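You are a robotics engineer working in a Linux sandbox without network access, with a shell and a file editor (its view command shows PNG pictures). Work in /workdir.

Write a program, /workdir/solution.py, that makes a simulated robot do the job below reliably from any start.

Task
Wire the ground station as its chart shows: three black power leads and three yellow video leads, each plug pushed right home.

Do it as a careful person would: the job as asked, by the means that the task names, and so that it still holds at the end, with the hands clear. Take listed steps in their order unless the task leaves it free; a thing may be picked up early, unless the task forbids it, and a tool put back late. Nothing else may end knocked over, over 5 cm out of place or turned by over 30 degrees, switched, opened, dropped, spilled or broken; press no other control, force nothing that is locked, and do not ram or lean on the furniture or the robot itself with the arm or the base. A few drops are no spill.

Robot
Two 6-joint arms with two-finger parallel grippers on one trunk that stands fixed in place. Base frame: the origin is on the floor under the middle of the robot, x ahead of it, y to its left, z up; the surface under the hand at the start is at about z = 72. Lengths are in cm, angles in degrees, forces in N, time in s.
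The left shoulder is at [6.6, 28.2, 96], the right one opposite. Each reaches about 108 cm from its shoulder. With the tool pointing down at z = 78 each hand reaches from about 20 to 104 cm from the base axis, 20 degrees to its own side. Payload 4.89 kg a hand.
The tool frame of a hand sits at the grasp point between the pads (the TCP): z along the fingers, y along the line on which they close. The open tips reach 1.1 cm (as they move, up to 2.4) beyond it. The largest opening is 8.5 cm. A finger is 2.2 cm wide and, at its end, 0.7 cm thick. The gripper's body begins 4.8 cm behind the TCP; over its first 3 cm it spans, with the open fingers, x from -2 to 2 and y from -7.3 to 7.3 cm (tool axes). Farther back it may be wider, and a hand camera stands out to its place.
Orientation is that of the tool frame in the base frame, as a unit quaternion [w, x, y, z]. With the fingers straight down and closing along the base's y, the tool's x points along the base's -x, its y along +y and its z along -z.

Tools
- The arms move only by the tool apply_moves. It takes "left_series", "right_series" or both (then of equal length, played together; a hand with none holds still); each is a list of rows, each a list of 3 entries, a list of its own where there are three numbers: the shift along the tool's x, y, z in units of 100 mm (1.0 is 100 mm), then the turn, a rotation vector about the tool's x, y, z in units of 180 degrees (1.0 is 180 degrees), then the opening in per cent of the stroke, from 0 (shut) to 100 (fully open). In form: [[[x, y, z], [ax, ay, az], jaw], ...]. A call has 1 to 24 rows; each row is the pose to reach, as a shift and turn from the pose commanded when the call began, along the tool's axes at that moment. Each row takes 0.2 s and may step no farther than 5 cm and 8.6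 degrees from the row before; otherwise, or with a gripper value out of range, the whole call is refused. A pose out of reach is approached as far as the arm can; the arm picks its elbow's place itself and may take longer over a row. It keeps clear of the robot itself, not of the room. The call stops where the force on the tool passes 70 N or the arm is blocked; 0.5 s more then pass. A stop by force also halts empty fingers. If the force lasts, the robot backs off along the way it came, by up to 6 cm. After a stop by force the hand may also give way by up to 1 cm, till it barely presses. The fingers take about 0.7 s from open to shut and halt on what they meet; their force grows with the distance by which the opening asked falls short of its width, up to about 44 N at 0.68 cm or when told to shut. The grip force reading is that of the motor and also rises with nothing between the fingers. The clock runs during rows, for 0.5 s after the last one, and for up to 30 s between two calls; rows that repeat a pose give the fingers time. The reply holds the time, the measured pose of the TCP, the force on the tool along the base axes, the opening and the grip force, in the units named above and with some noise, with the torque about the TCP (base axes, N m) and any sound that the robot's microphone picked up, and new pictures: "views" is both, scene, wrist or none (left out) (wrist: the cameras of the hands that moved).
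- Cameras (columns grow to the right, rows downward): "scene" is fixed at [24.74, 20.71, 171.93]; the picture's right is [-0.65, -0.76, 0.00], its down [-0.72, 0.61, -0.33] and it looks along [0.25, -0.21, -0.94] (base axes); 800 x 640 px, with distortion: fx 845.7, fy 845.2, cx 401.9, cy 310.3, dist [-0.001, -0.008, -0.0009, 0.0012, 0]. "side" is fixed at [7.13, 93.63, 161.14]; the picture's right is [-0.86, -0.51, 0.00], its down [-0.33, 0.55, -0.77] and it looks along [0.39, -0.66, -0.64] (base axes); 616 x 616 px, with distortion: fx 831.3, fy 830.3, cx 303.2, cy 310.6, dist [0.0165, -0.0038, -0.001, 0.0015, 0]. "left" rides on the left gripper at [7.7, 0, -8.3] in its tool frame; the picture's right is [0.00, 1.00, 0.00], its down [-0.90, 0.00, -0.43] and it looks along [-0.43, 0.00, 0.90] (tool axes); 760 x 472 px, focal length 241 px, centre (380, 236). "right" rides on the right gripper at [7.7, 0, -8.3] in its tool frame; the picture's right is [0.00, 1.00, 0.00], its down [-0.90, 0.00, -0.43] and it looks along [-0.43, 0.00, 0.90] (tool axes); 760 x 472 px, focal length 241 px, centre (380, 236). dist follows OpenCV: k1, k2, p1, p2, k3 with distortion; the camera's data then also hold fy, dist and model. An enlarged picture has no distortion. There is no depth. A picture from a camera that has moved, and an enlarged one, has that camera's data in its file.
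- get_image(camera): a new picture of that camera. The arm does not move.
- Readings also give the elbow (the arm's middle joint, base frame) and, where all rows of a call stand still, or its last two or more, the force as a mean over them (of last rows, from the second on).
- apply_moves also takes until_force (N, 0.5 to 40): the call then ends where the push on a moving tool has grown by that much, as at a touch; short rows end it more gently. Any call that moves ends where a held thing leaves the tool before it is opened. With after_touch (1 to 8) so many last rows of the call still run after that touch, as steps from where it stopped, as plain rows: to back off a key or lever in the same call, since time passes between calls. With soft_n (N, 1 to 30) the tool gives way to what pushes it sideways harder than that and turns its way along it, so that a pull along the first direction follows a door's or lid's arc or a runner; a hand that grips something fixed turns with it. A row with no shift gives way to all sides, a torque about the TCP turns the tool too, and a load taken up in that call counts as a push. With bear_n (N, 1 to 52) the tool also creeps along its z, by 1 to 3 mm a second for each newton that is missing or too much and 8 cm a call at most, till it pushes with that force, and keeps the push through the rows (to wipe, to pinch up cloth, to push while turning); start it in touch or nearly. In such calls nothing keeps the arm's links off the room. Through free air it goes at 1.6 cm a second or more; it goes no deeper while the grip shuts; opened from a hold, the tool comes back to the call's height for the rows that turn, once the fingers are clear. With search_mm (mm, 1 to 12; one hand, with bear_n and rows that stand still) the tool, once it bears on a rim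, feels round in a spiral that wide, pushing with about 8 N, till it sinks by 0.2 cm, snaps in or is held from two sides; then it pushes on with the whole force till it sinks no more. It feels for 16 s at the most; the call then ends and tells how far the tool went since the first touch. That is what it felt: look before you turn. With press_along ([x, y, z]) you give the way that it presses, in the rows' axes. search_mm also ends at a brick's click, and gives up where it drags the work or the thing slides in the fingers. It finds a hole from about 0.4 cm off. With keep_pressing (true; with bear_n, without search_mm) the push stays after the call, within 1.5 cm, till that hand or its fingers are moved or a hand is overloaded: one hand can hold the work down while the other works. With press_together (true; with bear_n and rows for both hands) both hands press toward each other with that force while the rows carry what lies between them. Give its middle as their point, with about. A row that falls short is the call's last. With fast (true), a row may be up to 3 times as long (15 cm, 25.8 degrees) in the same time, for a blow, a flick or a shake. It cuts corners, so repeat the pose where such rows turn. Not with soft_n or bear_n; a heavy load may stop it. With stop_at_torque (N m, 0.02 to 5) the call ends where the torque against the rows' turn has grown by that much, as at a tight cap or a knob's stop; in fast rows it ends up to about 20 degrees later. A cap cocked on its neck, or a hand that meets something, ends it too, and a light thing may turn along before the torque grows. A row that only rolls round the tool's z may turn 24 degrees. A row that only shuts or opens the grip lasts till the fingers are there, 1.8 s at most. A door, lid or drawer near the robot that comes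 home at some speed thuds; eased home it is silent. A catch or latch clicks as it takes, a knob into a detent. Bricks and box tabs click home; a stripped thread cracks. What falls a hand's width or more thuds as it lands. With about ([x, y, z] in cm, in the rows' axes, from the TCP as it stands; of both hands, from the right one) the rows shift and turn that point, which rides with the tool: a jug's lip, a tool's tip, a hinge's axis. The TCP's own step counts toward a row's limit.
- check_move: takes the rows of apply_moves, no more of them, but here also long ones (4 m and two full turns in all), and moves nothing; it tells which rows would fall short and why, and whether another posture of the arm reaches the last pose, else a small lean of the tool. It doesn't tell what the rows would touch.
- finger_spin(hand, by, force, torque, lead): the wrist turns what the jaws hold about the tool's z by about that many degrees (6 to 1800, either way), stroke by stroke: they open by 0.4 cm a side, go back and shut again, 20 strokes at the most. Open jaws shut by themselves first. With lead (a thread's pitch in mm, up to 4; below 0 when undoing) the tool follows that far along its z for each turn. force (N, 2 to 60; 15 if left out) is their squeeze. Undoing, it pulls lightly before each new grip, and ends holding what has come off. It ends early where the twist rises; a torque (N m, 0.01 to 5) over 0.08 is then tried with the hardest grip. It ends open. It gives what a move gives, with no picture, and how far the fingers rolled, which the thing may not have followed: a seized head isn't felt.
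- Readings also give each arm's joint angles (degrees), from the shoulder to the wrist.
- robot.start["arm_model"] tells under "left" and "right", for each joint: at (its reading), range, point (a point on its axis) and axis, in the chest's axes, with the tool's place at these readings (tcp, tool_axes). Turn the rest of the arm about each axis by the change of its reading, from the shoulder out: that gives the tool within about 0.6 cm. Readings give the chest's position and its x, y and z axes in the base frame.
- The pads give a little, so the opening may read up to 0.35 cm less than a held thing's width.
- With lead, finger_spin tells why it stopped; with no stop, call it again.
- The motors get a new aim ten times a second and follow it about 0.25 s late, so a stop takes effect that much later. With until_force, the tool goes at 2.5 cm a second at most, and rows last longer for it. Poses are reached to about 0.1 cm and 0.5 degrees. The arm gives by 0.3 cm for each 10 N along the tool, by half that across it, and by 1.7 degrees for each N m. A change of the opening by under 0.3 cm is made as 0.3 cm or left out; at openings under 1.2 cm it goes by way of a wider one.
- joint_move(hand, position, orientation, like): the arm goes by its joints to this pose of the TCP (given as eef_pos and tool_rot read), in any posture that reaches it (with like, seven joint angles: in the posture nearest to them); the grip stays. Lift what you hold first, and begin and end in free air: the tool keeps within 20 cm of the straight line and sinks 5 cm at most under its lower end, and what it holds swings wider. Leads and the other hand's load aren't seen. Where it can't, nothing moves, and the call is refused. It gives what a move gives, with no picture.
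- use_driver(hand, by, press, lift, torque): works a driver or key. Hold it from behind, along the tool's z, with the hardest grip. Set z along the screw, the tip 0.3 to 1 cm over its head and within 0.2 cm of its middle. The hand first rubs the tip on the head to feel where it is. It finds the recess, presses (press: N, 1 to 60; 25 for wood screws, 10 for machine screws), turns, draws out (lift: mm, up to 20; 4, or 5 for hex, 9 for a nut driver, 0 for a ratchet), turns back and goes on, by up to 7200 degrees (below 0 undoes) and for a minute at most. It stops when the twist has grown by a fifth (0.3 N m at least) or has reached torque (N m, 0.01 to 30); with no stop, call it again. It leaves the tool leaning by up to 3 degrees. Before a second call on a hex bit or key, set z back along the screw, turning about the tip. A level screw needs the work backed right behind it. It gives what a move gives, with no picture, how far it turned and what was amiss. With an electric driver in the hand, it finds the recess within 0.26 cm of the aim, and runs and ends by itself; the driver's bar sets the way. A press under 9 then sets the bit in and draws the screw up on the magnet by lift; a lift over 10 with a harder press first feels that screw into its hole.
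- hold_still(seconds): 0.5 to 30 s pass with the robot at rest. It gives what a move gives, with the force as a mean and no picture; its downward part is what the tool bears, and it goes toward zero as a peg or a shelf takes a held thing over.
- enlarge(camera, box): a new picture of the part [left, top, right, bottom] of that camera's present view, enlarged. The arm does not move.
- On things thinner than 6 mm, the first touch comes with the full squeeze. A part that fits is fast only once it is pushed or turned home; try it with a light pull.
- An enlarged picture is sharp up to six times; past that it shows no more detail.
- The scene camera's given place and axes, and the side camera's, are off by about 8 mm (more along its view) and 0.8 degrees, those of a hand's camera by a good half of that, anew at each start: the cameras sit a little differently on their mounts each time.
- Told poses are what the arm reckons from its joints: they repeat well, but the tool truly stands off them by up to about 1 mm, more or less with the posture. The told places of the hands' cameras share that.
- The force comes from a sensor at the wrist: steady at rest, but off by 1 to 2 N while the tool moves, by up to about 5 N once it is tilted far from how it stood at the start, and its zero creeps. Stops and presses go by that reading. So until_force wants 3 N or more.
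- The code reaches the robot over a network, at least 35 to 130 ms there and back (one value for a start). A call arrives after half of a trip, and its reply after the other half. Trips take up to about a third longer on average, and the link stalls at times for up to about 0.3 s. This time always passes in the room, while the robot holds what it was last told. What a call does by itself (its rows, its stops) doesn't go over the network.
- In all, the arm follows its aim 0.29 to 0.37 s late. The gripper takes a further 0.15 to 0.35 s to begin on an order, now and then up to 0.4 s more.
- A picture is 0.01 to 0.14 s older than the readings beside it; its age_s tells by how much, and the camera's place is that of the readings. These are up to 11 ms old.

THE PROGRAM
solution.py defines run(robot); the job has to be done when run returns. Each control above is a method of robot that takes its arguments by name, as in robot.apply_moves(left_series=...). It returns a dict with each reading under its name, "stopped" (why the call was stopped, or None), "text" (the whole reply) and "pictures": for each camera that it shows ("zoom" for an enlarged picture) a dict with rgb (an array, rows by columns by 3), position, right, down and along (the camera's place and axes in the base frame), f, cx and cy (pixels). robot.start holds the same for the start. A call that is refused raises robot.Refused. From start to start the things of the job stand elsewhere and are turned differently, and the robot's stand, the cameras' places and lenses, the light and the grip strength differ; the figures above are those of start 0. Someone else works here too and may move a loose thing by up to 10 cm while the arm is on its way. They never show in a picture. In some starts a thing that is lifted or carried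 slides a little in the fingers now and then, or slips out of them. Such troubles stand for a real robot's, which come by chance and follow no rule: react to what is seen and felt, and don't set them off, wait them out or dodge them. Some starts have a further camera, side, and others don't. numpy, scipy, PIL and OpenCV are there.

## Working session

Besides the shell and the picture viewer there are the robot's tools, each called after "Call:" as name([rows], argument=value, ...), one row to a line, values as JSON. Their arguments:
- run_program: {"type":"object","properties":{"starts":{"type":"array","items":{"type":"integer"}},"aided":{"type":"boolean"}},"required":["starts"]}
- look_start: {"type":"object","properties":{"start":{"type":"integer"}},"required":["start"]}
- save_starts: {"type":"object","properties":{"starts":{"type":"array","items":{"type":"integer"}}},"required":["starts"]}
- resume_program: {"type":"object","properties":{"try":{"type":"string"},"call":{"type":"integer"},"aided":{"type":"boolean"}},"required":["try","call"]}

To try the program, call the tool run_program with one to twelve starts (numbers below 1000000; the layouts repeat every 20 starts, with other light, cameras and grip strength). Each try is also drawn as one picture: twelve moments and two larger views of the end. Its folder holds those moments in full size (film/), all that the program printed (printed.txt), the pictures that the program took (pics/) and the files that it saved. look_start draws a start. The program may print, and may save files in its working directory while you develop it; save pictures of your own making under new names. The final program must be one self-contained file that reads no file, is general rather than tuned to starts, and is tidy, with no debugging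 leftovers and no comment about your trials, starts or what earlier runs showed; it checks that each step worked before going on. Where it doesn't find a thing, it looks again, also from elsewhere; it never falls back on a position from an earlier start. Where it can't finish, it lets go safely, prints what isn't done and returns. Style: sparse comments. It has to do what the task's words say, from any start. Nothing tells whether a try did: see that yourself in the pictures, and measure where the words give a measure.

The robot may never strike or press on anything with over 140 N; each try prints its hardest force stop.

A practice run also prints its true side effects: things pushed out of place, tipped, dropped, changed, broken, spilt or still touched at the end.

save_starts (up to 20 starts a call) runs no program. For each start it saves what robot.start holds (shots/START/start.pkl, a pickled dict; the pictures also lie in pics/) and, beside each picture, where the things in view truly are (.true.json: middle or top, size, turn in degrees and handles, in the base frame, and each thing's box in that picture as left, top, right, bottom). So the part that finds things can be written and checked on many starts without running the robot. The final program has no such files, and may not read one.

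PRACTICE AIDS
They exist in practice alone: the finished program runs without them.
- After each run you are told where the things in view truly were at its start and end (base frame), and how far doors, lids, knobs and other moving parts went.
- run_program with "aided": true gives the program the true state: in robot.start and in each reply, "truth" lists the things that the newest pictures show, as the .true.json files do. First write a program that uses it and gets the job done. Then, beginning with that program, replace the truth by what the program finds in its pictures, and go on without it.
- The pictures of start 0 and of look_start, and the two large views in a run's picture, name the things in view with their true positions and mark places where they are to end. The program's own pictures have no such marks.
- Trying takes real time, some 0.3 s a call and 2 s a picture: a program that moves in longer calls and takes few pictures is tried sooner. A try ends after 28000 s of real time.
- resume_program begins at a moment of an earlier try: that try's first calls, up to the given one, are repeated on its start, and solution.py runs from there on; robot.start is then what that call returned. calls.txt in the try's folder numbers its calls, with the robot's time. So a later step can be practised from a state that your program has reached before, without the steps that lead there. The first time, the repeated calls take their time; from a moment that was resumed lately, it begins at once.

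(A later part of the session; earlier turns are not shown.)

```bash
cd /workdir && cat dev/parts/a_head.py dev/parts/b_view.py dev/parts/c_board.py
```

```text
"""Wires the ground station with two hands.

Each lead is lifted off the table, both of its plugs are taken in the air as
they hang, and the plugs are then pushed home one after the other.
"""
from collections import Counter, namedtuple

import cv2
import numpy as np
from scipy import ndimage
from scipy.optimize import least_squares
from scipy.spatial.transform import Rotation

HANDS = ("left", "right")
SIDE = {"left": 1, "right": -1}
OTHER = {"left": "right", "right": "left"}
UP = np.array([0.0, 0.0, 1.0])

# Board frame: origin at the hub's 9 V socket, x to the back, y to the left.
SOCKETS = {
    "red VIDEO": (5.2, 21.0), "red 9 V": (0.2, 21.0),
    "blue VIDEO": (5.2, 13.0), "blue 5 V": (0.2, 13.0),
    "IN A": (6.3, 4.8), "IN B": (6.3, 0.0), "OUT": (6.3, -4.8),
    "hub 5 V": (0.0, 4.8), "hub 9 V": (0.0, 0.0), "hub 12 V": (0.0, -4.8),
    "monitor VIDEO": (0.4, -13.5), "monitor 12 V": (0.4, -19.5),
}
# The chart, back row first. Each hand seats the plug on its side; `trail` is where the slack goes.
Lead = namedtuple("Lead", "kind left right first trail")
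WIRING = (
    Lead("video", "blue VIDEO", "IN A", "right", 4.5),
    Lead("video", "red VIDEO", "IN B", "right", 4.5),
    Lead("video", "OUT", "monitor VIDEO", "left", -2.0),
    Lead("power", "blue 5 V", "hub 5 V", "right", -2.0),
    Lead("power", "red 9 V", "hub 9 V", "right", -2.0),
    Lead("power", "hub 12 V", "monitor 12 V", "left", -2.0),
)
BOXES = {"red": (-3.2, 8.4, 18.0, 24.0), "blue": (-3.2, 8.4, 10.0, 16.0),
         "yellow": (3.2, 8.5, -7.2, 7.2)}
TABLE_Z = 72.0
PANEL_HEIGHT = 3.4
BOARD_FRONT = -4.5

PLUG_RADIUS, BODY, RELIEF = 0.6, 2.6, 1.1
PIN = {"video": 1.3, "power": 0.9}

FINGER_CORNER = np.array([1.1, 0.0, 2.4])
STROKE = 8.5
PUSH = 36
ROWS = 24
CAMERA_PLACE = np.array([7.75, 0.0, -8.3])
CAMERA_AXES = np.array([[0.0, 1.0, 0.0], [-0.902, 0.0, -0.431], [-0.431, 0.0, 0.902]]).T
CAMERA_SIZE = np.array([760.0, 472.0])
CAMERA_FOCAL = 241.3
PIXEL_OFFSET = 0.5


class Trouble(Exception):
    """A step did not work."""


class OutOfReach(Trouble):
    """An arm did not get to its goal."""


def unit(v):
    v = np.asarray(v, float)
    return v / np.linalg.norm(v, axis=-1, keepdims=True)


def turn(vector):
    return Rotation.from_rotvec(vector).as_matrix()


def about_z(degrees):
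    return turn(UP * np.radians(degrees))


def angle_between(a, b):
    return np.degrees(np.arccos(np.clip(unit(a) @ unit(b), -1, 1)))


def tool_axes(yaw, lean, axis=-UP):
    """The tool leans off `axis` to its camera's side, which at yaw 0 faces the robot."""
    out = about_z(yaw) @ [-1.0, 0.0, 0.0]
    out = unit(out - axis * (axis @ out))
    c, s = np.cos(np.radians(lean)), np.sin(np.radians(lean))
    x, z = axis * s + out * c, axis * c - out * s
    return np.stack([x, np.cross(z, x), z], 1)


def yaw_of(axes):
    return np.degrees(np.arctan2(-axes[0, 1], axes[1, 1]))


class View:
    """A picture and the camera that took it."""

    def __init__(self, picture, mount=None):
        self.rgb = np.asarray(picture["rgb"])
        self.told_place = np.array(picture["position"], float)
        self.told_axes = np.stack([picture[k] for k in ("right", "down", "along")], 1).astype(float)
        self.focal = np.array([picture["f"], picture.get("fy", picture["f"])])
        self.centre = np.array([picture["cx"], picture["cy"]])
        self.dist = picture.get("dist")
        self.set_mount(np.zeros(6) if mount is None else mount)

    def set_mount(self, mount):
        self.place = self.told_place + self.told_axes @ mount[:3]
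        self.axes = self.told_axes @ turn(mount[3:])

    def project(self, points):
        q = (np.asarray(points) - self.place) @ self.axes
        xy = q[..., :2] / np.maximum(q[..., 2:], 1e-3)
        if self.dist is not None:
            k1, k2, p1, p2, k3 = self.dist
            x, y = xy[..., 0], xy[..., 1]
            r2 = np.minimum(x * x + y * y, 1.5)
            k = 1 + r2 * (k1 + r2 * (k2 + r2 * k3))
            xy = np.stack([x * k + 2 * p1 * x * y + p2 * (r2 + 2 * x * x),
                           y * k + p1 * (r2 + 2 * y * y) + 2 * p2 * x * y], -1)
        return xy * self.focal + self.centre - PIXEL_OFFSET

    def ray(self, pixel):
        return unit(self.axes @ np.append((pixel + PIXEL_OFFSET - self.centre) / self.focal, 1.0))

    def inside(self, pixels, margin=0):
        h, w = self.rgb.shape[:2]
        u, v = pixels[..., 0], pixels[..., 1]
        return (u >= margin) & (u <= w - 1 - margin) & (v >= margin) & (v <= h - 1 - margin)

    def warp(self, points):
        """Colours at a 2-d grid of points in space, and which of them are in the picture."""
        uv = np.clip(self.project(points), -10, 1e4).astype(np.float32)
        image = cv2.remap(self.rgb, uv[..., 0], uv[..., 1], cv2.INTER_LINEAR, borderMode=cv2.BORDER_REPLICATE)
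        return image.astype(np.float32), self.inside(uv)


class Frame:
    """A level frame: a place and a yaw."""

    def __init__(self, origin, yaw):
        self.origin, self.yaw = np.array(origin, float), float(yaw)
        self.axes = about_z(yaw)

    def at(self, x, y, z=0.0):
        return self.origin + np.stack(np.broadcast_arrays(x, y, z), -1) @ self.axes.T

    def local(self, point):
        return (point - self.origin) @ self.axes

    def grid(self, xs, ys, z=0.0):
        return self.at(xs[:, None], ys[None, :], z)


def blur(image, sigma):
    return cv2.GaussianBlur(image, (0, 0), sigma)


def peak(score):
    """Place of a map's maximum, to a fraction of a cell."""
    i, j = np.unravel_index(np.argmax(score), score.shape)
    place = np.array([i, j], float)
    for k, line, n in ((0, score[:, j], i), (1, score[i], j)):
        if 0 < n < len(line) - 1:
            a, b, c = line[n - 1:n + 2]
            place[k] += 0.5 * (a - c) / min(a - 2 * b + c, -1e-12)
    return place


def hues(image):
    r, g, b = np.moveaxis(image, -1, 0)
    top = image.max(-1) + 15.0
    return {"red": np.clip((r - np.maximum(g, b)) / top * 4 - 0.8, 0, 1),
            "blue": np.clip((b - np.maximum(r, g)) / top * 6 - 0.6, 0, 1),
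            "yellow": np.clip((np.minimum(r, g * 1.15) - b) / top * 5 - 1.5, 0, 1)
            * np.clip((g / (r + 5) - 0.58) * 10, 0, 1)}


def guess_board(views):
    """Rough frame of the board, from the colours of its boxes."""
    cell = 0.5
    xs, ys = np.arange(15, 115, cell), np.arange(-70, 70, cell)
    points = Frame([0, 0, TABLE_Z + PANEL_HEIGHT], 0).grid(xs, ys)
    maps = dict.fromkeys(BOXES, 0)
    for view in views:
        image, seen = view.warp(points)
        for colour, amount in hues(image).items():
            maps[colour] = maps[colour] + amount * seen / len(views)
    span = np.arange(-30, 30.1, cell)
    best = (-np.inf, None)
    for yaw in range(-45, 46, 3):
        local = Frame([0, 0, 0], -yaw).grid(span, span)
        score = 0
        for colour, (x0, x1, y0, y1) in BOXES.items():
            outside = np.maximum(np.maximum(x0 - local[..., 0], local[..., 0] - x1),
                                 np.maximum(y0 - local[..., 1], local[..., 1] - y1))
            box, rim = outside < 0, (outside > 1) & (outside < 4)
            kernel = (box / box.sum() - rim / rim.sum()).astype(np.float32)
            match = cv2.filter2D(maps[colour].astype(np.float32), -1, kernel, borderType=cv2.BORDER_CONSTANT)
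            score = score + np.sqrt(np.maximum(match, 0)) / len(BOXES)
        if score.max() > best[0]:
            i, j = peak(score)
            best = (score.max(), Frame([xs[0] + i * cell, ys[0] + j * cell, TABLE_Z + PANEL_HEIGHT], yaw))
    return best


def ring_map(view, frame, x, y, reach, cell):
    """How much of the pattern round each place near (x, y) is a ring of a socket's size."""
    pad = int(np.ceil(1.15 / cell))
    n = int(np.ceil(reach / cell))
    span = np.arange(-n - pad, n + pad + 1) * cell
    image, seen = view.warp(frame.grid(x + span, y + span))
    image = blur(np.log(image + 25), 0.06 / cell)
    gx, gy = (g / cell for g in np.gradient(image, axis=(0, 1)))
    energy = (gx * gx + gy * gy).mean(-1)
    dx, dy = np.mgrid[-pad:pad + 1, -pad:pad + 1] * cell
    radius = np.maximum(np.hypot(dx, dy), cell)
    round_part = total = 0
    for r in np.arange(0.62, 0.96, 0.08):
        ring = np.exp(-0.5 * ((radius - r) / 0.05) ** 2)
        ring /= ring.sum()
        outward = cv2.filter2D(gx, -1, ring * dx / radius) + cv2.filter2D(gy, -1, ring * dy / radius)
        round_part = round_part + (outward ** 2).mean(-1)
        total = total + cv2.filter2D(energy, -1, ring) + 0.01
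    whole = ndimage.minimum_filter(seen, 2 * pad - 1)
    return (round_part / total * whole)[pad:-pad, pad:-pad]


def find_socket(view, frame, name, reach=0.5):
    """Centre of a socket near its place in the frame, or None."""
    cell = 0.04
    x, y = SOCKETS[name]
    score = ring_map(view, frame, x, y, reach, cell)
    offset = (peak(score) - len(score) // 2) * cell
    if score.max() < 0.4 or np.abs(offset).max() > reach - cell:
        return None
    return frame.at(x + offset[0], y + offset[1])


def settle_board(view, frame, reach=2.5, swing=4):
    """Shifts and turns the frame to where the rings of all sockets agree."""
    cell = 0.1
    places = np.array(list(SOCKETS.values()))
    maps = [ndimage.maximum_filter(ring_map(view, frame, x, y, reach + 2, cell) ** 2, 3) for x, y in places]
    n, middle = int(reach / cell), len(maps[0]) // 2
    best = (-np.inf, None)
    for yaw in np.arange(-swing, swing + 0.1, 0.5):
        shifts = np.rint((places @ about_z(yaw)[:2, :2].T - places) / cell).astype(int) + middle
        score = blur(sum(m[i - n:i + n + 1, j - n:j + n + 1] for m, (i, j) in zip(maps, shifts)), 1)
        if score.max() > best[0]:
            best = (score.max(), Frame(frame.at(*(peak(score) - n) * cell), frame.yaw + yaw))
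    return best[1]


def sight_sockets(view, frame, reach=0.5):
    found = {name: find_socket(view, frame, name, reach) for name in SOCKETS}
    return {name: view.project(p) for name, p in found.items() if p is not None}


def calibrate(views, sightings, frame):
    """Fits the board's frame and the hand camera's true mount to the sighted sockets."""
    def errors(v):
        board = Frame(v[:3], v[3])
        out = []
        for view, seen in zip(views, sightings):
            view.set_mount(v[4:])
            for name, pixel in seen.items():
                out.append((view.project(board.at(*SOCKETS[name])) - pixel) * 241 / view.focal[0])
        return np.concatenate(out + [v[4:7] * 0.8, v[7:] * 50])

    start = np.concatenate([frame.origin, [frame.yaw], np.zeros(6)])
    fit = least_squares(errors, start, loss="soft_l1", f_scale=0.5, x_scale="jac")
    misfit = np.median(np.abs(errors(fit.x)[:-6]))
    return Frame(fit.x[:3], fit.x[3]), fit.x[4:], misfit
```

```bash
cd /workdir && cat dev/parts/c_plug.py dev/parts/d_arms.py
```

```text
def outline_table():
    """A plug's outline: distance along it, radius, angle round it, end, and part."""
    rows = []
    for side, phi in enumerate((0.0, np.pi)):
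        rows += [(s, PLUG_RADIUS, phi, 0, side) for s in np.linspace(-0.15, 0.25 - BODY, 7)]
        rows += [(-BODY - s, 0.4 - 0.12 * s, phi, 0, 2 + side) for s in (0.6, 0.8, 1.0)]
    for sign in (1, -1):
        rows += [(0.0, PLUG_RADIUS, np.arccos(sign * w), 1, 4) for w in (0.52, 0.64, 0.76)]
        rows += [(0.04 - BODY, 0.58, np.arccos(sign * 0.84), -1, 5)]
    return np.array(rows).T


ALONG, RADIUS, ROUND, END, PART = outline_table()
PART_MEAN = np.stack([(PART == k) / np.sum(PART == k) for k in range(6)], 1)
# Weights of the two flanks, the two sides of the neck, the front rim, the rear rim and the pin.
WHOLE = np.array([0.17, 0.17, 0.11, 0.11, 0.22, 0.08, 0.14])
FRONT = np.array([0.1, 0.1, 0.0, 0.0, 0.8, 0.0, 0.0])
CORE = np.array([-0.45, -0.9, -1.3, -1.7, -2.2, -3.1])


def outline(shoulder, axis, eye):
    """Outline points and outward normals of plugs (n by 3) as seen from `eye`."""
    shoulder, axis = shoulder[:, None], axis[:, None]
    centre = shoulder + ALONG[:, None] * axis
    sight = unit(eye - centre)
    facing = np.sum(axis * sight, -1, keepdims=True)
    across = unit(np.cross(axis, sight))
    near, ahead = unit(sight - facing * axis), unit(axis - facing * sight)
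    cos, sin = np.cos(ROUND)[:, None], (np.sin(ROUND) * END)[:, None]
    points = centre + RADIUS[:, None] * (cos * across - sin * np.sign(facing) * near)
    normals = cos * across * np.where(END[:, None] == 0, 1, np.abs(facing) + 0.05) + sin * ahead
    ray = unit(points - eye)
    return points, unit(normals - ray * np.sum(normals * ray, -1, keepdims=True))


class Sight:
    """A view made ready for finding one kind of lead."""

    def __init__(self, view, kind, lying=False):
        self.view, self.glint = view, None
        image = blur(view.rgb.astype(np.float32), 0.6 + view.focal[0] / 1500)
        red, green, blue = np.moveaxis(image, -1, 0)
        top = image.max(-1)
        if kind == "video":
            yellow = np.minimum(red, 1.2 * green) - blue
            glare = np.clip((green - 236) / 15, 0, 1) * np.clip((np.minimum(red, green) - blue - 12) / 20, 0, 1)
            self.level = np.maximum(yellow, 140 * glare)
            self.tone = self.level / (top + 12) / 0.25
            self.fill = np.clip((self.tone - 0.6) * 1.6, 0, 1)
            self.strong = 2.0
        else:
            self.level = -top
            self.tone = -np.log(top + 8) / 0.5
            self.fill = np.clip((0.72 - top / np.percentile(top, 90)) * 5, 0, 1)
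            self.strong = -np.log(0.25 * np.percentile(top, 90) + 8) / 0.5
            if lying:
                # The shine on its pin tells a black plug from its shadow.
                shine = cv2.morphologyEx(view.rgb.max(-1), cv2.MORPH_TOPHAT, disc(view.focal[0] / 115))
                self.glint = cv2.dilate(blur(shine / 40.0, 0.7), disc(view.focal[0] / 140))

    def sample(self, layer, points):
        uv = self.view.project(points)
        values = ndimage.map_coordinates(layer, [uv[..., 1], uv[..., 0]], order=1, mode="nearest")
        return values, self.view.inside(uv)

    def contrast(self, points, normals, gap, core=-np.inf):
        """The step in tone across edges whose inner side is about as strong as `core`."""
        inner, seen = self.sample(self.tone, points - gap * normals)
        outer = self.sample(self.tone, points + gap * normals)[0]
        return np.tanh(inner - outer) * seen * np.clip(1.6 + 1.4 * (inner - core), 0, 1)

    def score(self, shoulder, axis, gap=0.13, weight=WHOLE):
        """How well plugs at these poses match the picture, 1 at best."""
        shoulder, axis = np.broadcast_arrays(np.atleast_2d(shoulder), np.atleast_2d(axis))
        line = shoulder[:, None] + CORE[:, None] * axis[:, None]
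        fill, seen = self.sample(self.fill, line)
        core = np.median(self.sample(self.tone, line)[0], -1, keepdims=True)
        parts = self.contrast(*outline(shoulder, axis, self.view.place), gap, np.minimum(core, self.strong)) @ PART_MEAN
        places = shoulder[:, None] + np.array([[0.45], [0.7]]) * axis[:, None]
        pin = np.tanh(core - self.sample(self.tone, places)[0])
        if self.glint is not None:
            pin = pin * np.tanh(self.sample(self.glint, places)[0]) ** 2
        parts = np.hstack([parts, pin.max(-1, keepdims=True)])
        return np.exp(np.log(0.1 + 0.9 * np.maximum(parts, 0)) @ weight) * (fill * seen).mean(-1)

    def edges(self, plug, reach):
        """The outline, the distance from each point to the picture's edge, and its trust."""
        points, normals = (a[0] for a in outline(plug.shoulder[None], plug.axis[None], self.view.place))
        steps = np.linspace(-1, 1, 41) * (reach + 0.04)
        line = points[:, None] + steps[:, None] * normals[:, None]
        drop, ratio = (-ndimage.gaussian_filter1d(self.sample(layer, line)[0], 1.5, order=1, mode="nearest")
                       for layer in (self.level, self.tone))
        best = np.argmax(ratio * np.exp(-0.5 * (steps / reach) ** 2), 1)
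        near = np.maximum(drop, 0) ** 4 * (np.abs(np.arange(41) - best[:, None]) <= 5) + 1e-12
        shift = near @ steps / near.sum(1)
        trust = np.maximum(self.contrast(points + shift[:, None] * normals, normals, 0.09), 0)
        return points, normals, shift, trust


class Plug:
    """The middle of the body's front face, and the way the pin points."""

    def __init__(self, shoulder, axis, score=0.0):
        self.shoulder, self.axis, self.score = np.array(shoulder, float), unit(axis), score
        self.middle = self.at(-BODY / 2)

    def at(self, along):
        return self.shoulder + along * self.axis

    def overlaps(self, other):
        along = np.linspace(-0.3, -BODY, 5)[:, None]
        return np.linalg.norm(self.at(along)[:, None] - other.at(along), axis=-1).min() < 0.75

    def carried(self, pose):
        return Plug(pose[0] + pose[1] @ self.shoulder, pose[1] @ self.axis, self.score)

    def within(self, pose):
        return Plug(pose[1].T @ (self.shoulder - pose[0]), pose[1].T @ self.axis, self.score)


def refine(plug, sights, shifts, swings, weight=WHOLE, reaches=(0.25, 0.18, 0.12, 0.08)):
    """Fits the outline to the pictures' edges, moving the plug only in the given ways."""
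    shifts, swings = (np.reshape(v, (-1, 3)) for v in (shifts, swings))
    for reach in reaches:
        rows, gaps, trusts = [], [], []
        for sight in sights:
            points, normals, shift, trust = sight.edges(plug, reach)
            lever = (points - plug.shoulder) @ plug.axis
            rows.append(np.hstack([normals @ shifts.T, normals @ swings.T * lever[:, None]]))
            gaps.append(shift)
            trusts.append(trust * (PART_MEAN @ weight[:-1] > 0))
        rows, gaps, trusts = np.vstack(rows), np.hstack(gaps), np.hstack(trusts)
        step = np.zeros(rows.shape[1])
        for spread in (1.0, 0.5, 0.25, 0.15):
            w = trusts / (1 + ((rows @ step - gaps) / (spread * reach)) ** 2)
            step = np.linalg.solve((rows.T * w) @ rows + 0.05 * np.eye(len(step)), (rows.T * w) @ gaps)
        plug = Plug(plug.shoulder + step[:len(shifts)] @ shifts, plug.axis + step[len(shifts):] @ swings)
    plug.score = float(np.mean([s.score(plug.shoulder, plug.axis, weight=weight)[0] for s in sights]))
    return plug


def best_matches(sights, middles, axes, count, apart):
    """The best separate plugs, out of all these body middles and directions."""
    scores = np.array([np.mean([s.score(middles + axis * BODY / 2, axis, 0.19) for s in sights], 0) for axis in axes])
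    best, found = scores.max(0), []
    while len(found) < count and best.size and best.max() > 0.3:
        i = np.argmax(best)
        axis = axes[np.argmax(scores[:, i])]
        found.append(Plug(middles[i] + axis * BODY / 2, axis))
        best[np.linalg.norm(middles - middles[i], axis=1) < apart] = 0
    return found


def hanging_plug(sights, middle, reach):
    """The plug that hangs near `middle`, seen from several sides."""
    span = np.arange(-reach, reach, 0.22)
    places = middle + np.stack(np.meshgrid(span, span, span[np.abs(span) < 4.8]), -1).reshape(-1, 3)
    for sight in sights:
        for probe in np.array([[0, 0], [1, 0], [-1, 0], [0, 1], [0, -1]]) @ sight.view.axes.T[:2]:
            fill, seen = sight.sample(sight.fill, places + 0.3 * probe)
            places = places[fill * seen > 0.2]
    rating = 0
    for sight in sights:
        bars = []
        for angle in range(0, 180, 30):
            across, along = (sight.view.axes @ about_z(angle)).T[:2]
            bars.append(sum(sight.contrast(places + step * along + side * PLUG_RADIUS, side, 0.27)
                            for side in (across, -across) for step in (-0.6, 0, 0.6)))
        rating = rating + np.max(bars, 0)
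    places = places[np.argsort(-rating)[:1200]]
    best = None
    for rings in (((0, 1), (11, 6)), ((24, 10), (40, 14), (58, 18))):
        axes = [about_z(360 * i / n) @ turn([np.radians(tilt), 0, 0]) @ -UP for tilt, n in rings for i in range(n)]
        for rough in best_matches(sights, places, axes, 6, 0.5):
            plug = refine(rough, sights, np.eye(3), np.eye(3)[:2])
            if best is None or plug.score > best.score:
                best = plug
        if best is not None and best.score > 0.85:
            break
    return best


def lying_plugs(sight, places):
    """Plugs that lie level, within a regular grid of places."""
    cell = np.linalg.norm(places[1, 0] - places[0, 0])
    fill, seen = sight.sample(sight.fill, places)
    tone = sight.sample(sight.tone, places)[0].astype(np.float32)
    thick = cv2.erode(tone, disc(0.33 / cell))
    wide = cv2.morphologyEx(tone, cv2.MORPH_OPEN, disc(1.6 / cell))
    ray = (places - sight.view.place) @ sight.view.axes
    clear_of_fingers = ray[..., 1] < 0.06 * ray[..., 2]
    rating = (thick - wide) * (seen & clear_of_fingers & (fill > 0.2))
    order = np.argsort(-rating, axis=None)[:1500]
    places = places.reshape(-1, 3)[order[rating.ravel()[order] > 0.3]]
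    axes = [about_z(a)[:, 0] for a in range(0, 360, 12)]
    found = [refine(p, [sight], np.eye(3)[:2], np.cross(UP, p.axis), reaches=(0.18, 0.12, 0.1))
             for p in best_matches([sight], places, axes, 20, 0.65)]
    plugs = []
    for plug in sorted(found, key=lambda p: -p.score):
        if plug.score > 0.45 and not any(plug.overlaps(p) for p in plugs):
            plugs.append(plug)
    return plugs


def crowding(plug, sights):
    """How much of the room that the fingers need is taken, to the left and right of a lying plug."""
    cell = 0.1
    along, across = np.mgrid[-30:31, -40:41] * cell
    places = plug.middle - 0.3 * UP + along[..., None] * plug.axis + across[..., None] * np.cross(UP, plug.axis)
    taken = 0
    for sight in sights:
        tone = sight.sample(sight.tone, places)[0].astype(np.float32)
        thin = cv2.morphologyEx(tone, cv2.MORPH_TOPHAT, disc(1.3 / cell))
        taken = np.maximum(taken, np.clip((thin - 1.2) * 1.5, 0, 1))
    return np.array([taken[(np.abs(along) < 1.3) & (np.abs(across - side) < 0.65)].mean() for side in (1.55, -1.55)])


def standing_gap(view, socket, kind):
    """How far a plug stands short of home, by the lit rim of its body; None if there is no plug."""
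    if Sight(view, kind).score(socket + 0.05 * UP, -UP)[0] < 0.15:
        return None
    toward = unit((view.place - socket) * [1, 1, 0])
    rim = np.array([about_z(a) @ toward for a in range(-40, 41, 5)]) * (PLUG_RADIUS - 0.04)
    gaps = np.arange(-0.5, 0.9, 0.02)
    image, _ = view.warp(socket + (BODY + gaps)[:, None, None] * UP + rim)
    light = blur(np.log(image.mean(-1) + 12), 1.5)
    step = np.median(light[8:] - light[:-8], 1)
    return gaps[4 + np.argmax(step)]


def disc(radius):
    n = int(radius)
    return (np.hypot(*np.mgrid[-n:n + 1, -n:n + 1]) <= radius).astype(np.uint8)


class Arms:
    """Moves the hands by poses in the base frame."""

    def __init__(self, robot):
        self.robot = robot
        self.reply = robot.start
        self.opening = {h: min(STROKE, self.width(h)) for h in HANDS}
        self.mount = {h: np.zeros(6) for h in HANDS}
        self.sounds = Counter()

    def call(self, control, **arguments):
        try:
            self.reply = getattr(self.robot, control)(**arguments)
        except self.robot.Refused as refusal:
            raise Trouble(refusal) from refusal
        self.sounds.update(s for s in ("snap", "pop") if s in str(self.reply.get("heard")))

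    def pose(self, hand):
        w, x, y, z = self.reply[hand + "_tool_rot"]
        return np.array(self.reply[hand + "_eef_pos"], float), Rotation.from_quat([x, y, z, w]).as_matrix()

    def width(self, hand):
        return self.reply[hand + "_gripper_width"]

    def row(self, hand, base, pose):
        shift = base[1].T @ (pose[0] - base[0]) / 10
        spin = Rotation.from_matrix(base[1].T @ pose[1]).as_rotvec() / np.pi
        return [shift.tolist(), spin.tolist(), float(np.clip(self.opening[hand] / STROKE * 100, 0, 100))]

    def play(self, tracks, **options):
        """Runs the hands through equally long lists of poses; False if that was stopped."""
        base = {h: self.pose(h) for h in tracks}
        length = len(next(iter(tracks.values())))
        for first in range(0, length, ROWS):
            part = {h: track[first:first + ROWS] for h, track in tracks.items()}
            series = {h + "_series": [self.row(h, base[h], pose) for pose in part[h]] for h in part}
            self.call("apply_moves", **series, **options)
            if self.reply["stopped"]:
                return False
            base = {h: part[h][-1] for h in part}
        return True

    def plan(self, goals, speed, gently=False):
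        curves = {h: Curve([self.pose(h)] + list(poses), -60 * SIDE[h]) for h, poses in goals.items()}
        for count in range(ROWS if gently else 1, 400):
            s = np.arange(count + 1) / count
            s = s - (1.0 if gently else 0.6) * np.sin(2 * np.pi * s) / (2 * np.pi)
            tracks = {h: [curve.at(t) for t in s] for h, curve in curves.items()}
            if all(small_steps(track, speed * 0.2) for track in tracks.values()):
                break
        return {h: track[1:] for h, track in tracks.items()}

    def move(self, goals, speed=22.0, gently=False):
        """Takes each hand through its list of poses, all in step; gently, so that nothing swings."""
        if not self.play(self.plan(goals, speed, gently)):
            raise Trouble(self.reply["stopped"])
        for hand, poses in goals.items():
            if np.linalg.norm(self.pose(hand)[0] - poses[-1][0]) > 1.5:
                raise OutOfReach(f"the {hand} hand fell short of its goal")

    def go(self, hand, *poses, speed=22.0, gently=False):
        self.move({hand: poses}, speed, gently)

    def unfold(self, hand, pose):
        """Goes to a pose by the joints, into a posture like the one at the start."""
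        x, y, z, w = Rotation.from_matrix(pose[1]).as_quat().tolist()
        self.call("joint_move", hand=hand, position=pose[0].tolist(), orientation=[w, x, y, z],
                  like=list(self.robot.start[hand + "_joint angles"]))

    def feel(self, hand, pose, force):
        """A slow move that ends at a touch; True if the way was free."""
        return self.play(self.plan({hand: [pose]}, 3.0), until_force=force)

    def shifted(self, hand, shift):
        place, axes = self.pose(hand)
        return place + shift, axes

    def press(self, hand, **options):
        pose = self.pose(hand)
        self.play({hand: [pose] * 6}, bear_n=PUSH, press_along=(pose[1].T @ -UP).tolist(), **options)

    def push_in(self, hand, rim, search):
        """Lets a pin find its hole, by light touches or a spiral, and pushes; True if it snapped in."""
        def entered():
            return self.pose(hand)[0][2] < rim - 0.24

        snaps, idle = self.sounds["snap"], self.reply[hand + "_force"][2]
        for _ in range(4):
            if not entered():
                self.feel(hand, self.shifted(hand, -0.8 * UP), 7)
        if not entered():
            dev('search', self.pose(hand)[0][2] - rim)  #DEV
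            self.press(hand, search_mm=search)
        if entered() and self.sounds["snap"] == snaps:
            self.press(hand)
            self.go(hand, self.shifted(hand, 0.018 * (self.reply[hand + "_force"][2] - idle) * UP))
        return self.sounds["snap"] > snaps

    def grip(self, hand, opening):
        self.opening[hand] = opening
        self.play({hand: [self.pose(hand)]})

    def wait(self, seconds):
        self.call("hold_still", seconds=seconds)

    def look(self, camera):
        return View(self.robot.get_image(camera=camera)["pictures"][camera], self.mount.get(camera))

    def zoom(self, hand, point, factor):
        """An enlarged picture of the hand's camera round a point."""
        place, axes = self.pose(hand)
        q = (axes.T @ (point - place) - CAMERA_PLACE) @ CAMERA_AXES
        half = CAMERA_SIZE / 2 / factor
        middle = np.clip(CAMERA_SIZE / 2 + CAMERA_FOCAL * q[:2] / max(q[2], 1), half, CAMERA_SIZE - half)
        box = [int(round(v)) for v in (*(middle - half), *(middle + half))]
        return View(self.robot.enlarge(camera=hand, box=box)["pictures"]["zoom"], self.mount[hand])


class Curve:
    """Poses joined by straight lines; the yaw stays within a half turn of `middle`."""

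    def __init__(self, poses, middle):
        self.places = [np.asarray(p, float) for p, _ in poses]
        self.yaws = [(yaw_of(axes) - middle + 180) % 360 - 180 + middle for _, axes in poses]
        self.tilts = [about_z(-yaw) @ axes for yaw, (_, axes) in zip(self.yaws, poses)]
        self.spins = [Rotation.from_matrix(a.T @ b).as_rotvec() for a, b in zip(self.tilts, self.tilts[1:])]

    def at(self, t):
        t = np.clip(t, 0, 1) * len(self.spins)
        i = min(int(t), len(self.spins) - 1)
        t -= i
        yaw = self.yaws[i] + t * (self.yaws[i + 1] - self.yaws[i])
        return (self.places[i] + t * (self.places[i + 1] - self.places[i]),
                about_z(yaw) @ self.tilts[i] @ turn(self.spins[i] * t))


def small_steps(track, longest):
    least_trace = 1 + 2 * np.cos(np.radians(8.2))
    return all(np.linalg.norm(b[0] - a[0]) <= longest and np.sum(a[1] * b[1]) >= least_trace
               for a, b in zip(track, track[1:]))
```

```bash
cd /workdir && cat dev/parts/e_job.py
```

```text
def grasp(degrees):
    """A plug in the tool frame, fit for pushing in: at a slant to the fingers and clear of their tips."""
    axis = turn([0, np.radians(degrees), 0]) @ UP
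    through = 1.88 * UP
    return Plug(through + axis * ((FINGER_CORNER - through) @ axis + 0.5), axis)


def slant(plug):
    return np.degrees(np.arctan2(plug.axis[0], plug.axis[2]))


GRASP = grasp(30)
PICKED = Plug([BODY / 2, 0.0, FINGER_CORNER[2] - 0.3], [1.0, 0.0, 0.0])
DROP = 34.0
HOME_GAP = 0.09
Choice = namedtuple("Choice", "merit plug room")


class Job:
    def __init__(self, robot):
        self.arms = Arms(robot)
        self.board = None
        self.boards = {}
        self.held = dict.fromkeys(HANDS)
        self.seated = set()
        self.missed = []

    def spot(self, aside=0.0, height=2.5):
        """Places round the point before the board where plugs are taken as they hang."""
        return self.board.at(-15, np.clip(-self.board.origin[1], -10, 10) + aside, height)

    def axes(self, hand, out, lean=0.0, axis=-UP):
        """Tool axes with the camera turned `out` degrees to the hand's own side."""
        return tool_axes(self.board.yaw - SIDE[hand] * out, lean, axis)

    def holding(self, hand, shoulder, out, plug=None, axis=-UP, back=0.0):
        """The pose that puts a plug in the hand at `shoulder`, pointing along `axis`."""
        plug = plug or self.held[hand] or GRASP
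        axes = self.axes(hand, out, slant(plug), axis)
        return shoulder - axes @ (plug.shoulder + [0, 0, back]), axes

    def trailing(self, hand, place, out):
        """The pose that holds a plug near level, its cord hanging down from `place`.

        A sharper bend would leave a kink in the cord.
        """
        plug = self.held[hand] or PICKED
        axes = self.axes(hand, out, slant(plug) - 67)
        return place - axes @ plug.at(-BODY - RELIEF) + 3.8 * self.axes(hand, out)[:, 0], axes

    def raised(self, hand, height):
        return self.arms.shifted(hand, UP * max(0.0, self.board.origin[2] + height - self.arms.pose(hand)[0][2]))

    def socket(self, hand, lead):
        return self.boards[hand].at(*SOCKETS[getattr(lead, hand)])

    def holds(self, hand):
        return self.arms.opening[hand] == 0 and self.arms.width(hand) > 0.2

    def park(self, *hands):
        goals = {}
        for hand in hands:
            home = self.board.at(-18, SIDE[hand] * 45, 30), self.axes(hand, 0)
            x, _, z = self.board.local(self.arms.pose(hand)[0])
            if x > -8 and z < 16 and self.seated:
                self.rise(hand, 18)
            if np.linalg.norm(self.arms.pose(hand)[0] - home[0]) > 2:
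                goals[hand] = [self.raised(hand, 18), home]
        try:
            if goals:
                self.arms.move(goals)
        except OutOfReach:
            for hand, poses in goals.items():
                self.arms.unfold(hand, poses[-1])

    def rise(self, hand, height):
        """Lifts the hand out of the cords, stepping aside if one of them holds it back."""
        arms = self.arms
        floor = arms.pose(hand)[0][2]
        for aside in (11, -18, 18, -11):
            if arms.feel(hand, self.raised(hand, height), 4.5):
                return
            arms.go(hand, arms.shifted(hand, UP * max(-2.5, floor - arms.pose(hand)[0][2])), speed=8)
            arms.feel(hand, arms.shifted(hand, SIDE[hand] * aside * self.board.axes[:, 1]), 4.5)
        arms.go(hand, self.raised(hand, height), speed=8)

    def release(self, hand, opening):
        self.held[hand] = None
        self.arms.grip(hand, opening)
        self.arms.go(hand, self.arms.shifted(hand, -5.5 * self.arms.pose(hand)[1][:, 2]))

    def find_board(self):
        pictures = self.arms.robot.start["pictures"]
        score, self.board = guess_board([View(pictures[c]) for c in ("scene",) + HANDS])
        if score < 0.5:
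            self.park(*HANDS)
            score, self.board = guess_board([self.arms.look(c) for c in ("scene",) + HANDS])
        self.park(*HANDS)
        for hand in HANDS:
            self.survey(hand)

    def survey(self, hand):
        """Measures the board and the camera's mount, in this hand's own reckoning."""
        views, sightings = [], []
        for _ in range(3):
            for out, lean, distance in ((0, 0, 16), (70, 10, 16), (45, 35, 16), (0, 35, 9), (-45, 35, 16), (-70, 10, 16)):
                axes = self.axes(hand, out, lean)
                self.arms.go(hand, (self.board.at(1, SIDE[hand] * 2) - axes @ [5.2, 0, distance], axes))
                view = self.arms.look(hand)
                seen = sight_sockets(view, settle_board(view, self.board))
                if len(seen) >= 4:
                    views.append(view)
                    sightings.append(seen)
            if len(views) >= 4:
                board, mount, misfit = calibrate(views, sightings, self.board)
                dev('survey', hand, [len(s) for s in sightings], board.origin, board.yaw, misfit)  #DEV
                if misfit < 0.4:
                    self.board = self.boards[hand] = board
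                    self.arms.mount[hand] = mount
                    note('cal', mount=self.arms.mount, boards={h: (b.origin, b.yaw) for h, b in self.boards.items()})  #DEV
                    return self.park(hand)
            self.board = guess_board(views + [self.arms.look("scene")])[1]
        raise Trouble("the sockets were not found")

    def failures(self, plug):
        return sum(np.linalg.norm(plug.middle - p) < 1.2 for p in self.missed)

    def plugs_on_table(self, hand, kind, view, xs, ys):
        """Lying plugs, the best to pick first."""
        board = self.boards[hand]
        sights = {k: Sight(view, k, lying=True) for k in PIN}
        rated = []
        for plug in lying_plugs(sights[kind], board.grid(xs, ys, PLUG_RADIUS - PANEL_HEIGHT)):
            x, forward = board.local(plug.middle)[0], abs(plug.axis @ board.axes[:, 0])
            cramped = np.clip(x + 1.2 * forward + 2.1 * np.sqrt(1 - forward ** 2) - BOARD_FRONT + 0.3, 0, 1)
            left, right = crowding(plug, sights.values())
            merit = 2.5 * min(plug.score, 0.8) - 1 - 0.75 * (left + right) - cramped - 0.25 * self.failures(plug)
            rated.append(Choice(merit, plug, np.cross(UP, plug.axis) * (1 if left < right else -1)))
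        rated.sort(key=lambda choice: -choice.merit)
        dev('table', [(round(m, 2), round(p.score, 2), board.local(p.middle)[:2]) for m, p, _ in rated[:4]])  #DEV
        return rated

    def choose_plug(self, kind):
        first = "left" if kind == "video" else "right"
        rated = []
        for hand, y, factor in ((first, -5, 2.0), (OTHER[first], 20, 1.7), (first, 12, 1.5), (first, 28, 1.3)):
            y *= SIDE[hand]
            self.park(OTHER[hand])
            self.arms.opening[hand] = 5.0
            self.arms.go(hand, self.raised(hand, 18), (self.board.at(-8, y, 22), self.axes(hand, 0, -10)))
            view = self.arms.zoom(hand, self.board.at(-16, y, -PANEL_HEIGHT), factor)
            rated += self.plugs_on_table(hand, kind, view, np.arange(-29, BOARD_FRONT, 0.2), y + np.arange(-30, 30, 0.2))
            if any(choice.merit > 0.6 for choice in rated):
                break
        if not rated:
            raise Trouble(f"no {kind} plug is in view")
        return max(rated, key=lambda choice: choice.merit).plug

    def over(self, plug, height):
        axes = tool_axes(np.degrees(np.arctan2(-plug.axis[1], -plug.axis[0])), 0)
        return plug.middle + UP * (PICKED.middle[2] + height), axes

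    def look_closer(self, kind, plug):
        """Brings the hand that suits a lying plug over it; gives that hand, the plug and its freer side."""
        for _ in range(2):
            hand = "right" if plug.axis[1] < 0 else "left"
            self.park(OTHER[hand])
            self.arms.opening[hand] = 5.0
            self.arms.go(hand, self.raised(hand, 18), self.over(plug, 12))
            x, y, _ = self.boards[hand].local(plug.middle)
            span = np.arange(-5, 5, 0.15)
            rated = self.plugs_on_table(hand, kind, self.arms.zoom(hand, plug.middle, 3), x + span, y + span)
            for _, seen, room in rated:
                if np.linalg.norm(seen.middle - plug.middle) < 1.0 and seen.axis @ plug.axis > 0.9:
                    return hand, seen, room
            self.missed.append(plug.middle)
            if not rated or rated[0].merit < 0.3:
                break
            plug = rated[0].plug
        raise Trouble("the plug is not where it was seen")

    def pinch(self, hand, plug, opening, leeway):
        """Lowers the fingers to the table and shuts them; False if they land on something."""
        arms = self.arms
        arms.opening[hand] = opening
        arms.go(hand, self.over(plug, 5))
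        arms.go(hand, self.over(plug, 2), speed=12)
        arms.feel(hand, self.over(plug, 0), 6)
        if arms.pose(hand)[0][2] > self.over(plug, leeway)[0][2]:
            return False
        arms.grip(hand, 0)
        dev('pinched', hand, self.board.local(plug.middle), arms.width(hand))  #DEV
        return True

    def drag_clear(self, hand, plug, room):
        """Pulls a hemmed-in plug into the open by its cord."""
        cord = Plug(plug.at(-4.0 - 1.5 * (self.failures(plug) % 3)) + 0.35 * room - 0.15 * UP, plug.axis)
        x, y, z = self.board.local(plug.middle + 4.5 * room + 3.5 * plug.axis)
        goal = Plug(cord.shoulder + self.board.at(np.clip(x, -23, -9), y, z) - plug.middle, plug.axis)
        if self.pinch(hand, cord, 1.6, 0.5):
            self.arms.play(self.arms.plan({hand: [self.over(cord, 2), self.over(goal, 2), self.over(goal, 0.6)]}, 10))
        self.release(hand, 2.0)

    def pick(self, kind):
        """Takes a lead by one plug, just as that lies."""
        arms = self.arms
        hand, plug, room = self.look_closer(kind, self.choose_plug(kind))
        shut = self.pinch(hand, plug, 2.3, 0.25)
        if not shut or not 0.9 < arms.width(hand) < 1.45:
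            hemmed_in = arms.width(hand) > 0.9
            self.release(hand, 2.3)
            if hemmed_in:
                self.drag_clear(hand, plug, room)
            self.missed.append(plug.middle)
            raise Trouble("the fingers did not close on one plug")
        self.missed = []
        # Drawn out lengthwise, a lead does not lift others that lie across it.
        y = np.clip(self.board.local(plug.middle)[1] + SIDE[hand] * 16, -16, 16)
        arms.go(hand, self.over(plug, 2.5), speed=10)
        arms.go(hand, self.trailing(hand, self.board.at(-13, y, 18), 80), speed=10)
        arms.go(hand, self.dangling(hand), gently=True)

    def dangling(self, hand, out=60, rise=0.0):
        """The pose at which the lead's other plug hangs at the spot."""
        return self.trailing(hand, self.spot() + UP * (DROP + rise), out)

    def hand_over(self, holder, kind):
        """Lifts the lead clear and takes its free plug with the other hand."""
        arms, taker = self.arms, OTHER[holder]
        self.park(taker)
        if np.linalg.norm(arms.pose(holder)[0] - self.dangling(holder)[0]) > 2:
            self.rise(holder, 44)
            arms.go(holder, self.dangling(holder), gently=True)
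        arms.opening[taker] = 5.0
        arms.go(taker, *(self.holding(taker, self.spot(), 110, back=back) for back in (22, 12)))
        self.take(taker, kind)

    def side_by_side(self):
        self.arms.move({h: [self.raised(h, 14), self.holding(h, self.spot(SIDE[h] * 10, 18), 70)]
                        for h in HANDS}, 18)

    def retake(self, hand, kind):
        """Lets this hand's plug hang from the other hand, and takes it anew."""
        holder = OTHER[hand]
        self.side_by_side()
        self.arms.move({holder: [self.dangling(holder)],
                        hand: [self.holding(hand, self.spot(SIDE[hand], 6), 70)]}, 16)
        self.release(hand, 5.0)
        self.take(hand, kind)

    def toward(self, hand, plug, out=60):
        """By how many degrees a hanging plug's pin points toward the hand."""
        return np.degrees(np.arctan2(plug.axis @ self.axes(hand, out)[:, 0], -plug.axis[2]))

    def grasp_for(self, hand, plug, out=60, lean=36):
        """The grasp at which the hand leans clear of the cord that the plug hangs from."""
        toward = self.toward(hand, plug, out)
        return grasp(max(min(np.clip(lean + toward, 15, 44), 60 + toward), 0))

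    def watch(self, hand, kind, guess, reach):
        """Looks at the hanging plug from three sides, once it has come to rest."""
        sights = []
        for out in (120, 90, 60):
            hold = self.grasp_for(hand, guess, out)
            self.arms.go(hand, self.holding(hand, guess.shoulder, out, hold, guess.axis, reach + 2.5))
            if not sights:
                self.arms.wait(3.0)
            sights.append(Sight(self.arms.zoom(hand, guess.middle, 12 / reach), kind))
        if not self.holds(OTHER[hand]):
            raise Trouble("the lead slipped")
        plug = hanging_plug(sights, guess.middle, reach)
        if plug is not None: dev('hanging', hand, self.board.local(plug.shoulder), plug.axis, [s.score(plug.shoulder, plug.axis)[0] for s in sights])  #DEV
        if plug is not None: note('hanging', shoulder=plug.shoulder, axis=plug.axis, middle=guess.middle, reach=reach, kind=kind)  #DEV
        return sights, plug

    def present(self, holder, plug, rise):
        """Raises a crooked plug and turns its pin away from the free hand; gives its new pose."""
        away = -self.axes(OTHER[holder], 60)[:, 0]
        wanted = np.degrees(np.arctan2(np.cross(plug.axis, away)[2], plug.axis @ away))
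        out = np.clip(60 - SIDE[holder] * wanted, -10, 140)
        self.arms.go(holder, self.dangling(holder, out, rise), gently=True)
        axis = about_z(SIDE[holder] * (60 - out)) @ plug.axis
        return Plug(self.spot() + UP * (rise + 4) + 4 * axis, axis)

    def take(self, hand, kind):
        """Takes the hanging plug so that it can be pushed in."""
        guess, reach, lean, presented = Plug(self.spot(), -UP), 5.5, 36, False
        for attempt in range(5):
            sights, plug = self.watch(hand, kind, guess, reach)
            if plug is None or plug.score < 0.45:
                if reach > 6 and not presented:
                    guess, presented = self.present(OTHER[hand], Plug(guess.shoulder, -UP), 6), True
                reach = 7.5
                continue
            if not presented and (angle_between(plug.axis, -UP) > 26 or self.toward(hand, plug) > 12):
                guess, presented = self.present(OTHER[hand], plug, 8), True
                continue
            steady = min(s.score(plug.shoulder, plug.axis)[0] for s in sights) > 0.5
            if steady or attempt:
                if self.close_on(hand, kind, plug, sights, self.grasp_for(hand, plug, lean=lean)):
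                    return
                lean = 44
        self.stretch_out(OTHER[hand])
        raise Trouble("the hanging plug could not be taken")

    def close_on(self, hand, kind, plug, sights, hold):
        arms = self.arms
        arms.go(hand, *(self.holding(hand, plug.shoulder, 60, hold, plug.axis, back) for back in (4, 0)), speed=12)
        near = Sight(arms.zoom(hand, plug.middle, 4), kind)
        now = refine(plug, [near], near.view.axes.T[:2], [], reaches=(0.4, 0.25, 0.12))
        dev('close', 'slant', slant(hold), 'toward', self.toward(hand, plug), near.score(plug.shoulder, plug.axis), now.shoulder - plug.shoulder, now.score)  #DEV
        if now.score > 0.25 and np.linalg.norm(now.shoulder - plug.shoulder) < 0.3:
            plug = refine(plug, sights + [near], np.eye(3), np.eye(3)[:2])
            arms.go(hand, self.holding(hand, plug.shoulder, 60, hold, plug.axis))
            arms.grip(hand, 0)
            if abs(arms.width(hand) - 2 * PLUG_RADIUS) < 0.2:
                self.held[hand] = hold
                if self.check_grasp(hand, kind, arms.zoom(hand, plug.middle, 4)):
                    return True
        self.release(hand, 5.0)
        return False

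    def check_grasp(self, hand, kind, view):
        """Follows a plug that has slid in the fingers; False if it can no longer be pushed home."""
        pose = self.arms.pose(hand)
        plug, sight = self.held[hand].carried(pose), Sight(view, kind)
        slides = np.arange(-1.0, 1.5, 0.05)
        scores = sight.score(plug.shoulder + slides[:, None] * plug.axis, plug.axis, 0.1, FRONT)
        plug = refine(Plug(plug.at(slides[np.argmax(scores)]), plug.axis), [sight],
                      [plug.axis, pose[1][:, 1]], [], FRONT, (0.12, 0.08))
        dev('grasp', hand, plug.within(pose).shoulder - grasp(slant(self.held[hand])).shoulder, plug.score, self.arms.width(hand))  #DEV
        if plug.score > 0.8:
            self.held[hand] = plug.within(pose)
        return 0.15 < (self.held[hand].shoulder - FINGER_CORNER) @ self.held[hand].axis < 1.5

    def aside(self, hand, lead):
        """Where a hand waits with its plug while the other one works at its socket."""
        offset = self.board.axes @ [lead.trail, SIDE[hand] * 19, 13]
        return self.holding(hand, self.socket(OTHER[hand], lead) + offset, 50)

    def seat(self, hand, lead):
        """Pushes the held plug home, lets go of it and parks the hand."""
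        arms, name, socket = self.arms, getattr(lead, hand), self.socket(hand, lead)

        def above(height, x=0.0, y=0.0):
            shoulder = socket + self.board.axes @ [x, y, PIN[lead.kind] + height]
            return self.holding(hand, shoulder, 12)

        arms.go(hand, above(9, lead.trail), above(6.5, lead.trail), above(6.5, -1), speed=16)
        for attempt, search in enumerate((5, 8, 10, 12)):
            arms.go(hand, above(4, -1), above(1.2), speed=12)
            view = arms.zoom(hand, socket + UP * 2, 3.2)
            if not self.check_grasp(hand, lead.kind, view):
                break
            seen = find_socket(view, self.boards[hand], name)
            dev('socket', name, None if seen is None else seen - socket)  #DEV
            if seen is not None and np.linalg.norm(seen - socket) < 0.35:
                socket = seen
            if seen is None or attempt:
                # The pin sweeps cords off the socket, keeping clear of the aerials behind it.
                limit = 0.4 if SOCKETS[name][0] > 5 else 2.0
                spiral = [above(0.08, min(a / 7 * np.cos(a), limit), a / 7 * np.sin(a)) for a in np.arange(0, 14, 0.6)]
                arms.go(hand, above(0.3), speed=8)
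                arms.play({hand: spiral}, until_force=8)
                arms.go(hand, self.raised(hand, 6), above(1.2), speed=8)
            arms.go(hand, above(0.15), speed=10)
            snapped = arms.push_in(hand, above(0)[0][2], search)
            dev('pushed', self.held[hand].carried(arms.pose(hand)).shoulder - socket, snapped)  #DEV
            if snapped:
                self.release(hand, 2.8)
                gap = standing_gap(arms.zoom(hand, socket + UP * 2, 3), socket, lead.kind)
                dev('gap', name, gap)  #DEV
                if gap is None or gap < HOME_GAP:
                    self.seated.add(name)
                    return self.park(hand)
                self.draw_out(hand, socket + UP * gap)
            else:
                arms.go(hand, self.raised(hand, 6.5), speed=6)
        self.held[hand] = None
        raise Trouble(f"the plug did not go into {name}")

    def draw_out(self, hand, shoulder):
        arms = self.arms
        arms.go(hand, *(self.holding(hand, shoulder, 12, back=b) for b in (3, 0)), speed=10)
        arms.grip(hand, 0)
        pops = arms.sounds["pop"]
        arms.go(hand, self.holding(hand, shoulder + UP * 3, 12), speed=4)
        arms.sounds["pop"] = pops
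        if not self.holds(hand):
            raise Trouble("the plug could not be drawn out")
        self.held[hand] = GRASP

    def face(self, hand, socket):
        """Brings the open hand to where it sees a socket and can take its plug."""
        self.arms.opening[hand] = 2.8
        self.arms.go(hand, self.raised(hand, 18), self.holding(hand, socket + UP * 10, 12, back=8))
        self.arms.go(hand, self.holding(hand, socket, 12, back=5.5), speed=14)

    def unplug(self, hand, lead):
        socket = self.socket(hand, lead)
        self.face(hand, socket)
        self.seated.discard(getattr(lead, hand))
        self.draw_out(hand, socket)
        self.arms.go(hand, self.raised(hand, 14), speed=14)

    def recheck(self):
        """Looks at every seated plug, and pushes in again those that have come loose."""
        for lead in WIRING:
            for hand in HANDS:
                name, socket = getattr(lead, hand), self.socket(hand, lead)
                if name in self.seated:
                    self.face(hand, socket)
                    gap = standing_gap(self.arms.zoom(hand, socket + UP * 2, 3), socket, lead.kind)
                    dev('recheck', name, gap)  #DEV
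                    if gap is None or gap > 2 * HOME_GAP:
                        self.seated.discard(name)
                        if gap is not None:
                            self.draw_out(hand, socket + UP * gap)
                            self.seat(hand, lead)
                    self.park(hand)

    def stretch_out(self, hand):
        """Lays a hanging lead along the table, its plugs apart."""
        self.park(OTHER[hand])
        way = ((-10, 38), (-10, 28), (10, 3 - PANEL_HEIGHT))
        self.arms.go(hand, *(self.trailing(hand, self.board.at(-14, SIDE[hand] * y, z), 85) for y, z in way), speed=14)
        self.release(hand, 4.0)

    def lay_down(self):
        """Puts whatever the hands hold on the table in front of the board."""
        holders = [h for h in HANDS if self.holds(h)]
        self.park(*(h for h in HANDS if h not in holders))
        if len(holders) == 2:
            self.side_by_side()
        goals = {}
        for hand in holders:
            y = np.clip(self.board.local(self.arms.pose(hand)[0])[1], -18, 18)
            goals[hand] = [self.raised(hand, 14)] + [
                self.holding(hand, self.board.at(-12, y, z), 70) for z in (10, 1.5 - PANEL_HEIGHT)]
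        if goals:
            self.arms.move(goals, 14)
        for hand in holders:
            self.release(hand, 4.0)
        self.park(*HANDS)

    def advance(self, lead):
        """Does the next step for one lead, from whatever state it is in."""
        for hand in HANDS:
            if not self.holds(hand) or abs(self.arms.width(hand) - 2 * PLUG_RADIUS) > 0.25:
                self.held[hand] = None
        holders = [h for h in HANDS if self.holds(h)]
        loose = [h for h in HANDS if getattr(lead, h) not in self.seated]
        poor = [h for h in loose if self.held[h] is None]
        if len(loose) == 1:
            hand, other = loose[0], OTHER[loose[0]]
            if not poor:
                self.park(other)
                return self.seat(hand, lead)
            if hand in holders:
                self.arms.go(hand, self.raised(hand, 12), self.aside(hand, lead), speed=14)
            else:
                self.park(hand)
            self.unplug(other, lead)
        elif not holders:
            self.pick(lead.kind)
        elif len(holders) == 1:
            self.hand_over(holders[0], lead.kind)
        elif poor:
            self.retake(poor[0], lead.kind)
        else:
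            first, second = lead.first, OTHER[lead.first]
            start = self.socket(first, lead) + self.board.axes @ [lead.trail, 0, 13]
            self.side_by_side()
            self.arms.move({first: [self.holding(first, start, 12)], second: [self.aside(second, lead)]}, 16)
            self.seat(first, lead)

    def wired(self, lead):
        return lead.left in self.seated and lead.right in self.seated

    def attempt(self, step, *arguments):
        try:
            step(*arguments)
            return True
        except Trouble as trouble:
            dev('TROUBLE', step.__name__, trouble)  #DEV
            print(f"{step.__name__}: {trouble}")
            self.arms.wait(1.0)
            return False

    def wire(self, lead):
        dev('LEAD', *lead[:3])  #DEV
        troubles = 0
        while not self.wired(lead) and troubles < 8:
            troubles += not self.attempt(self.advance, lead)
        self.attempt(self.lay_down) or self.attempt(self.lay_down)
        self.arms.look("scene")  #DEV

    def wire_all(self):
        turns = Counter()
        while todo := [lead for lead in WIRING if not self.wired(lead) and turns[lead] < 3]:
            turns[todo[0]] += 1
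            self.wire(todo[0])
            if self.arms.sounds.pop("pop", 0):
                self.attempt(self.recheck)
                self.attempt(self.lay_down)


def run(robot):
    robot = Rec(robot)  #DEV
    job = Job(robot)
    if job.attempt(job.find_board) or job.attempt(job.find_board):
        job.wire_all()
    for lead in WIRING:
        if not job.wired(lead):
            print(f"Not done: the {lead.kind} lead from {lead.left} to {lead.right}.")
```

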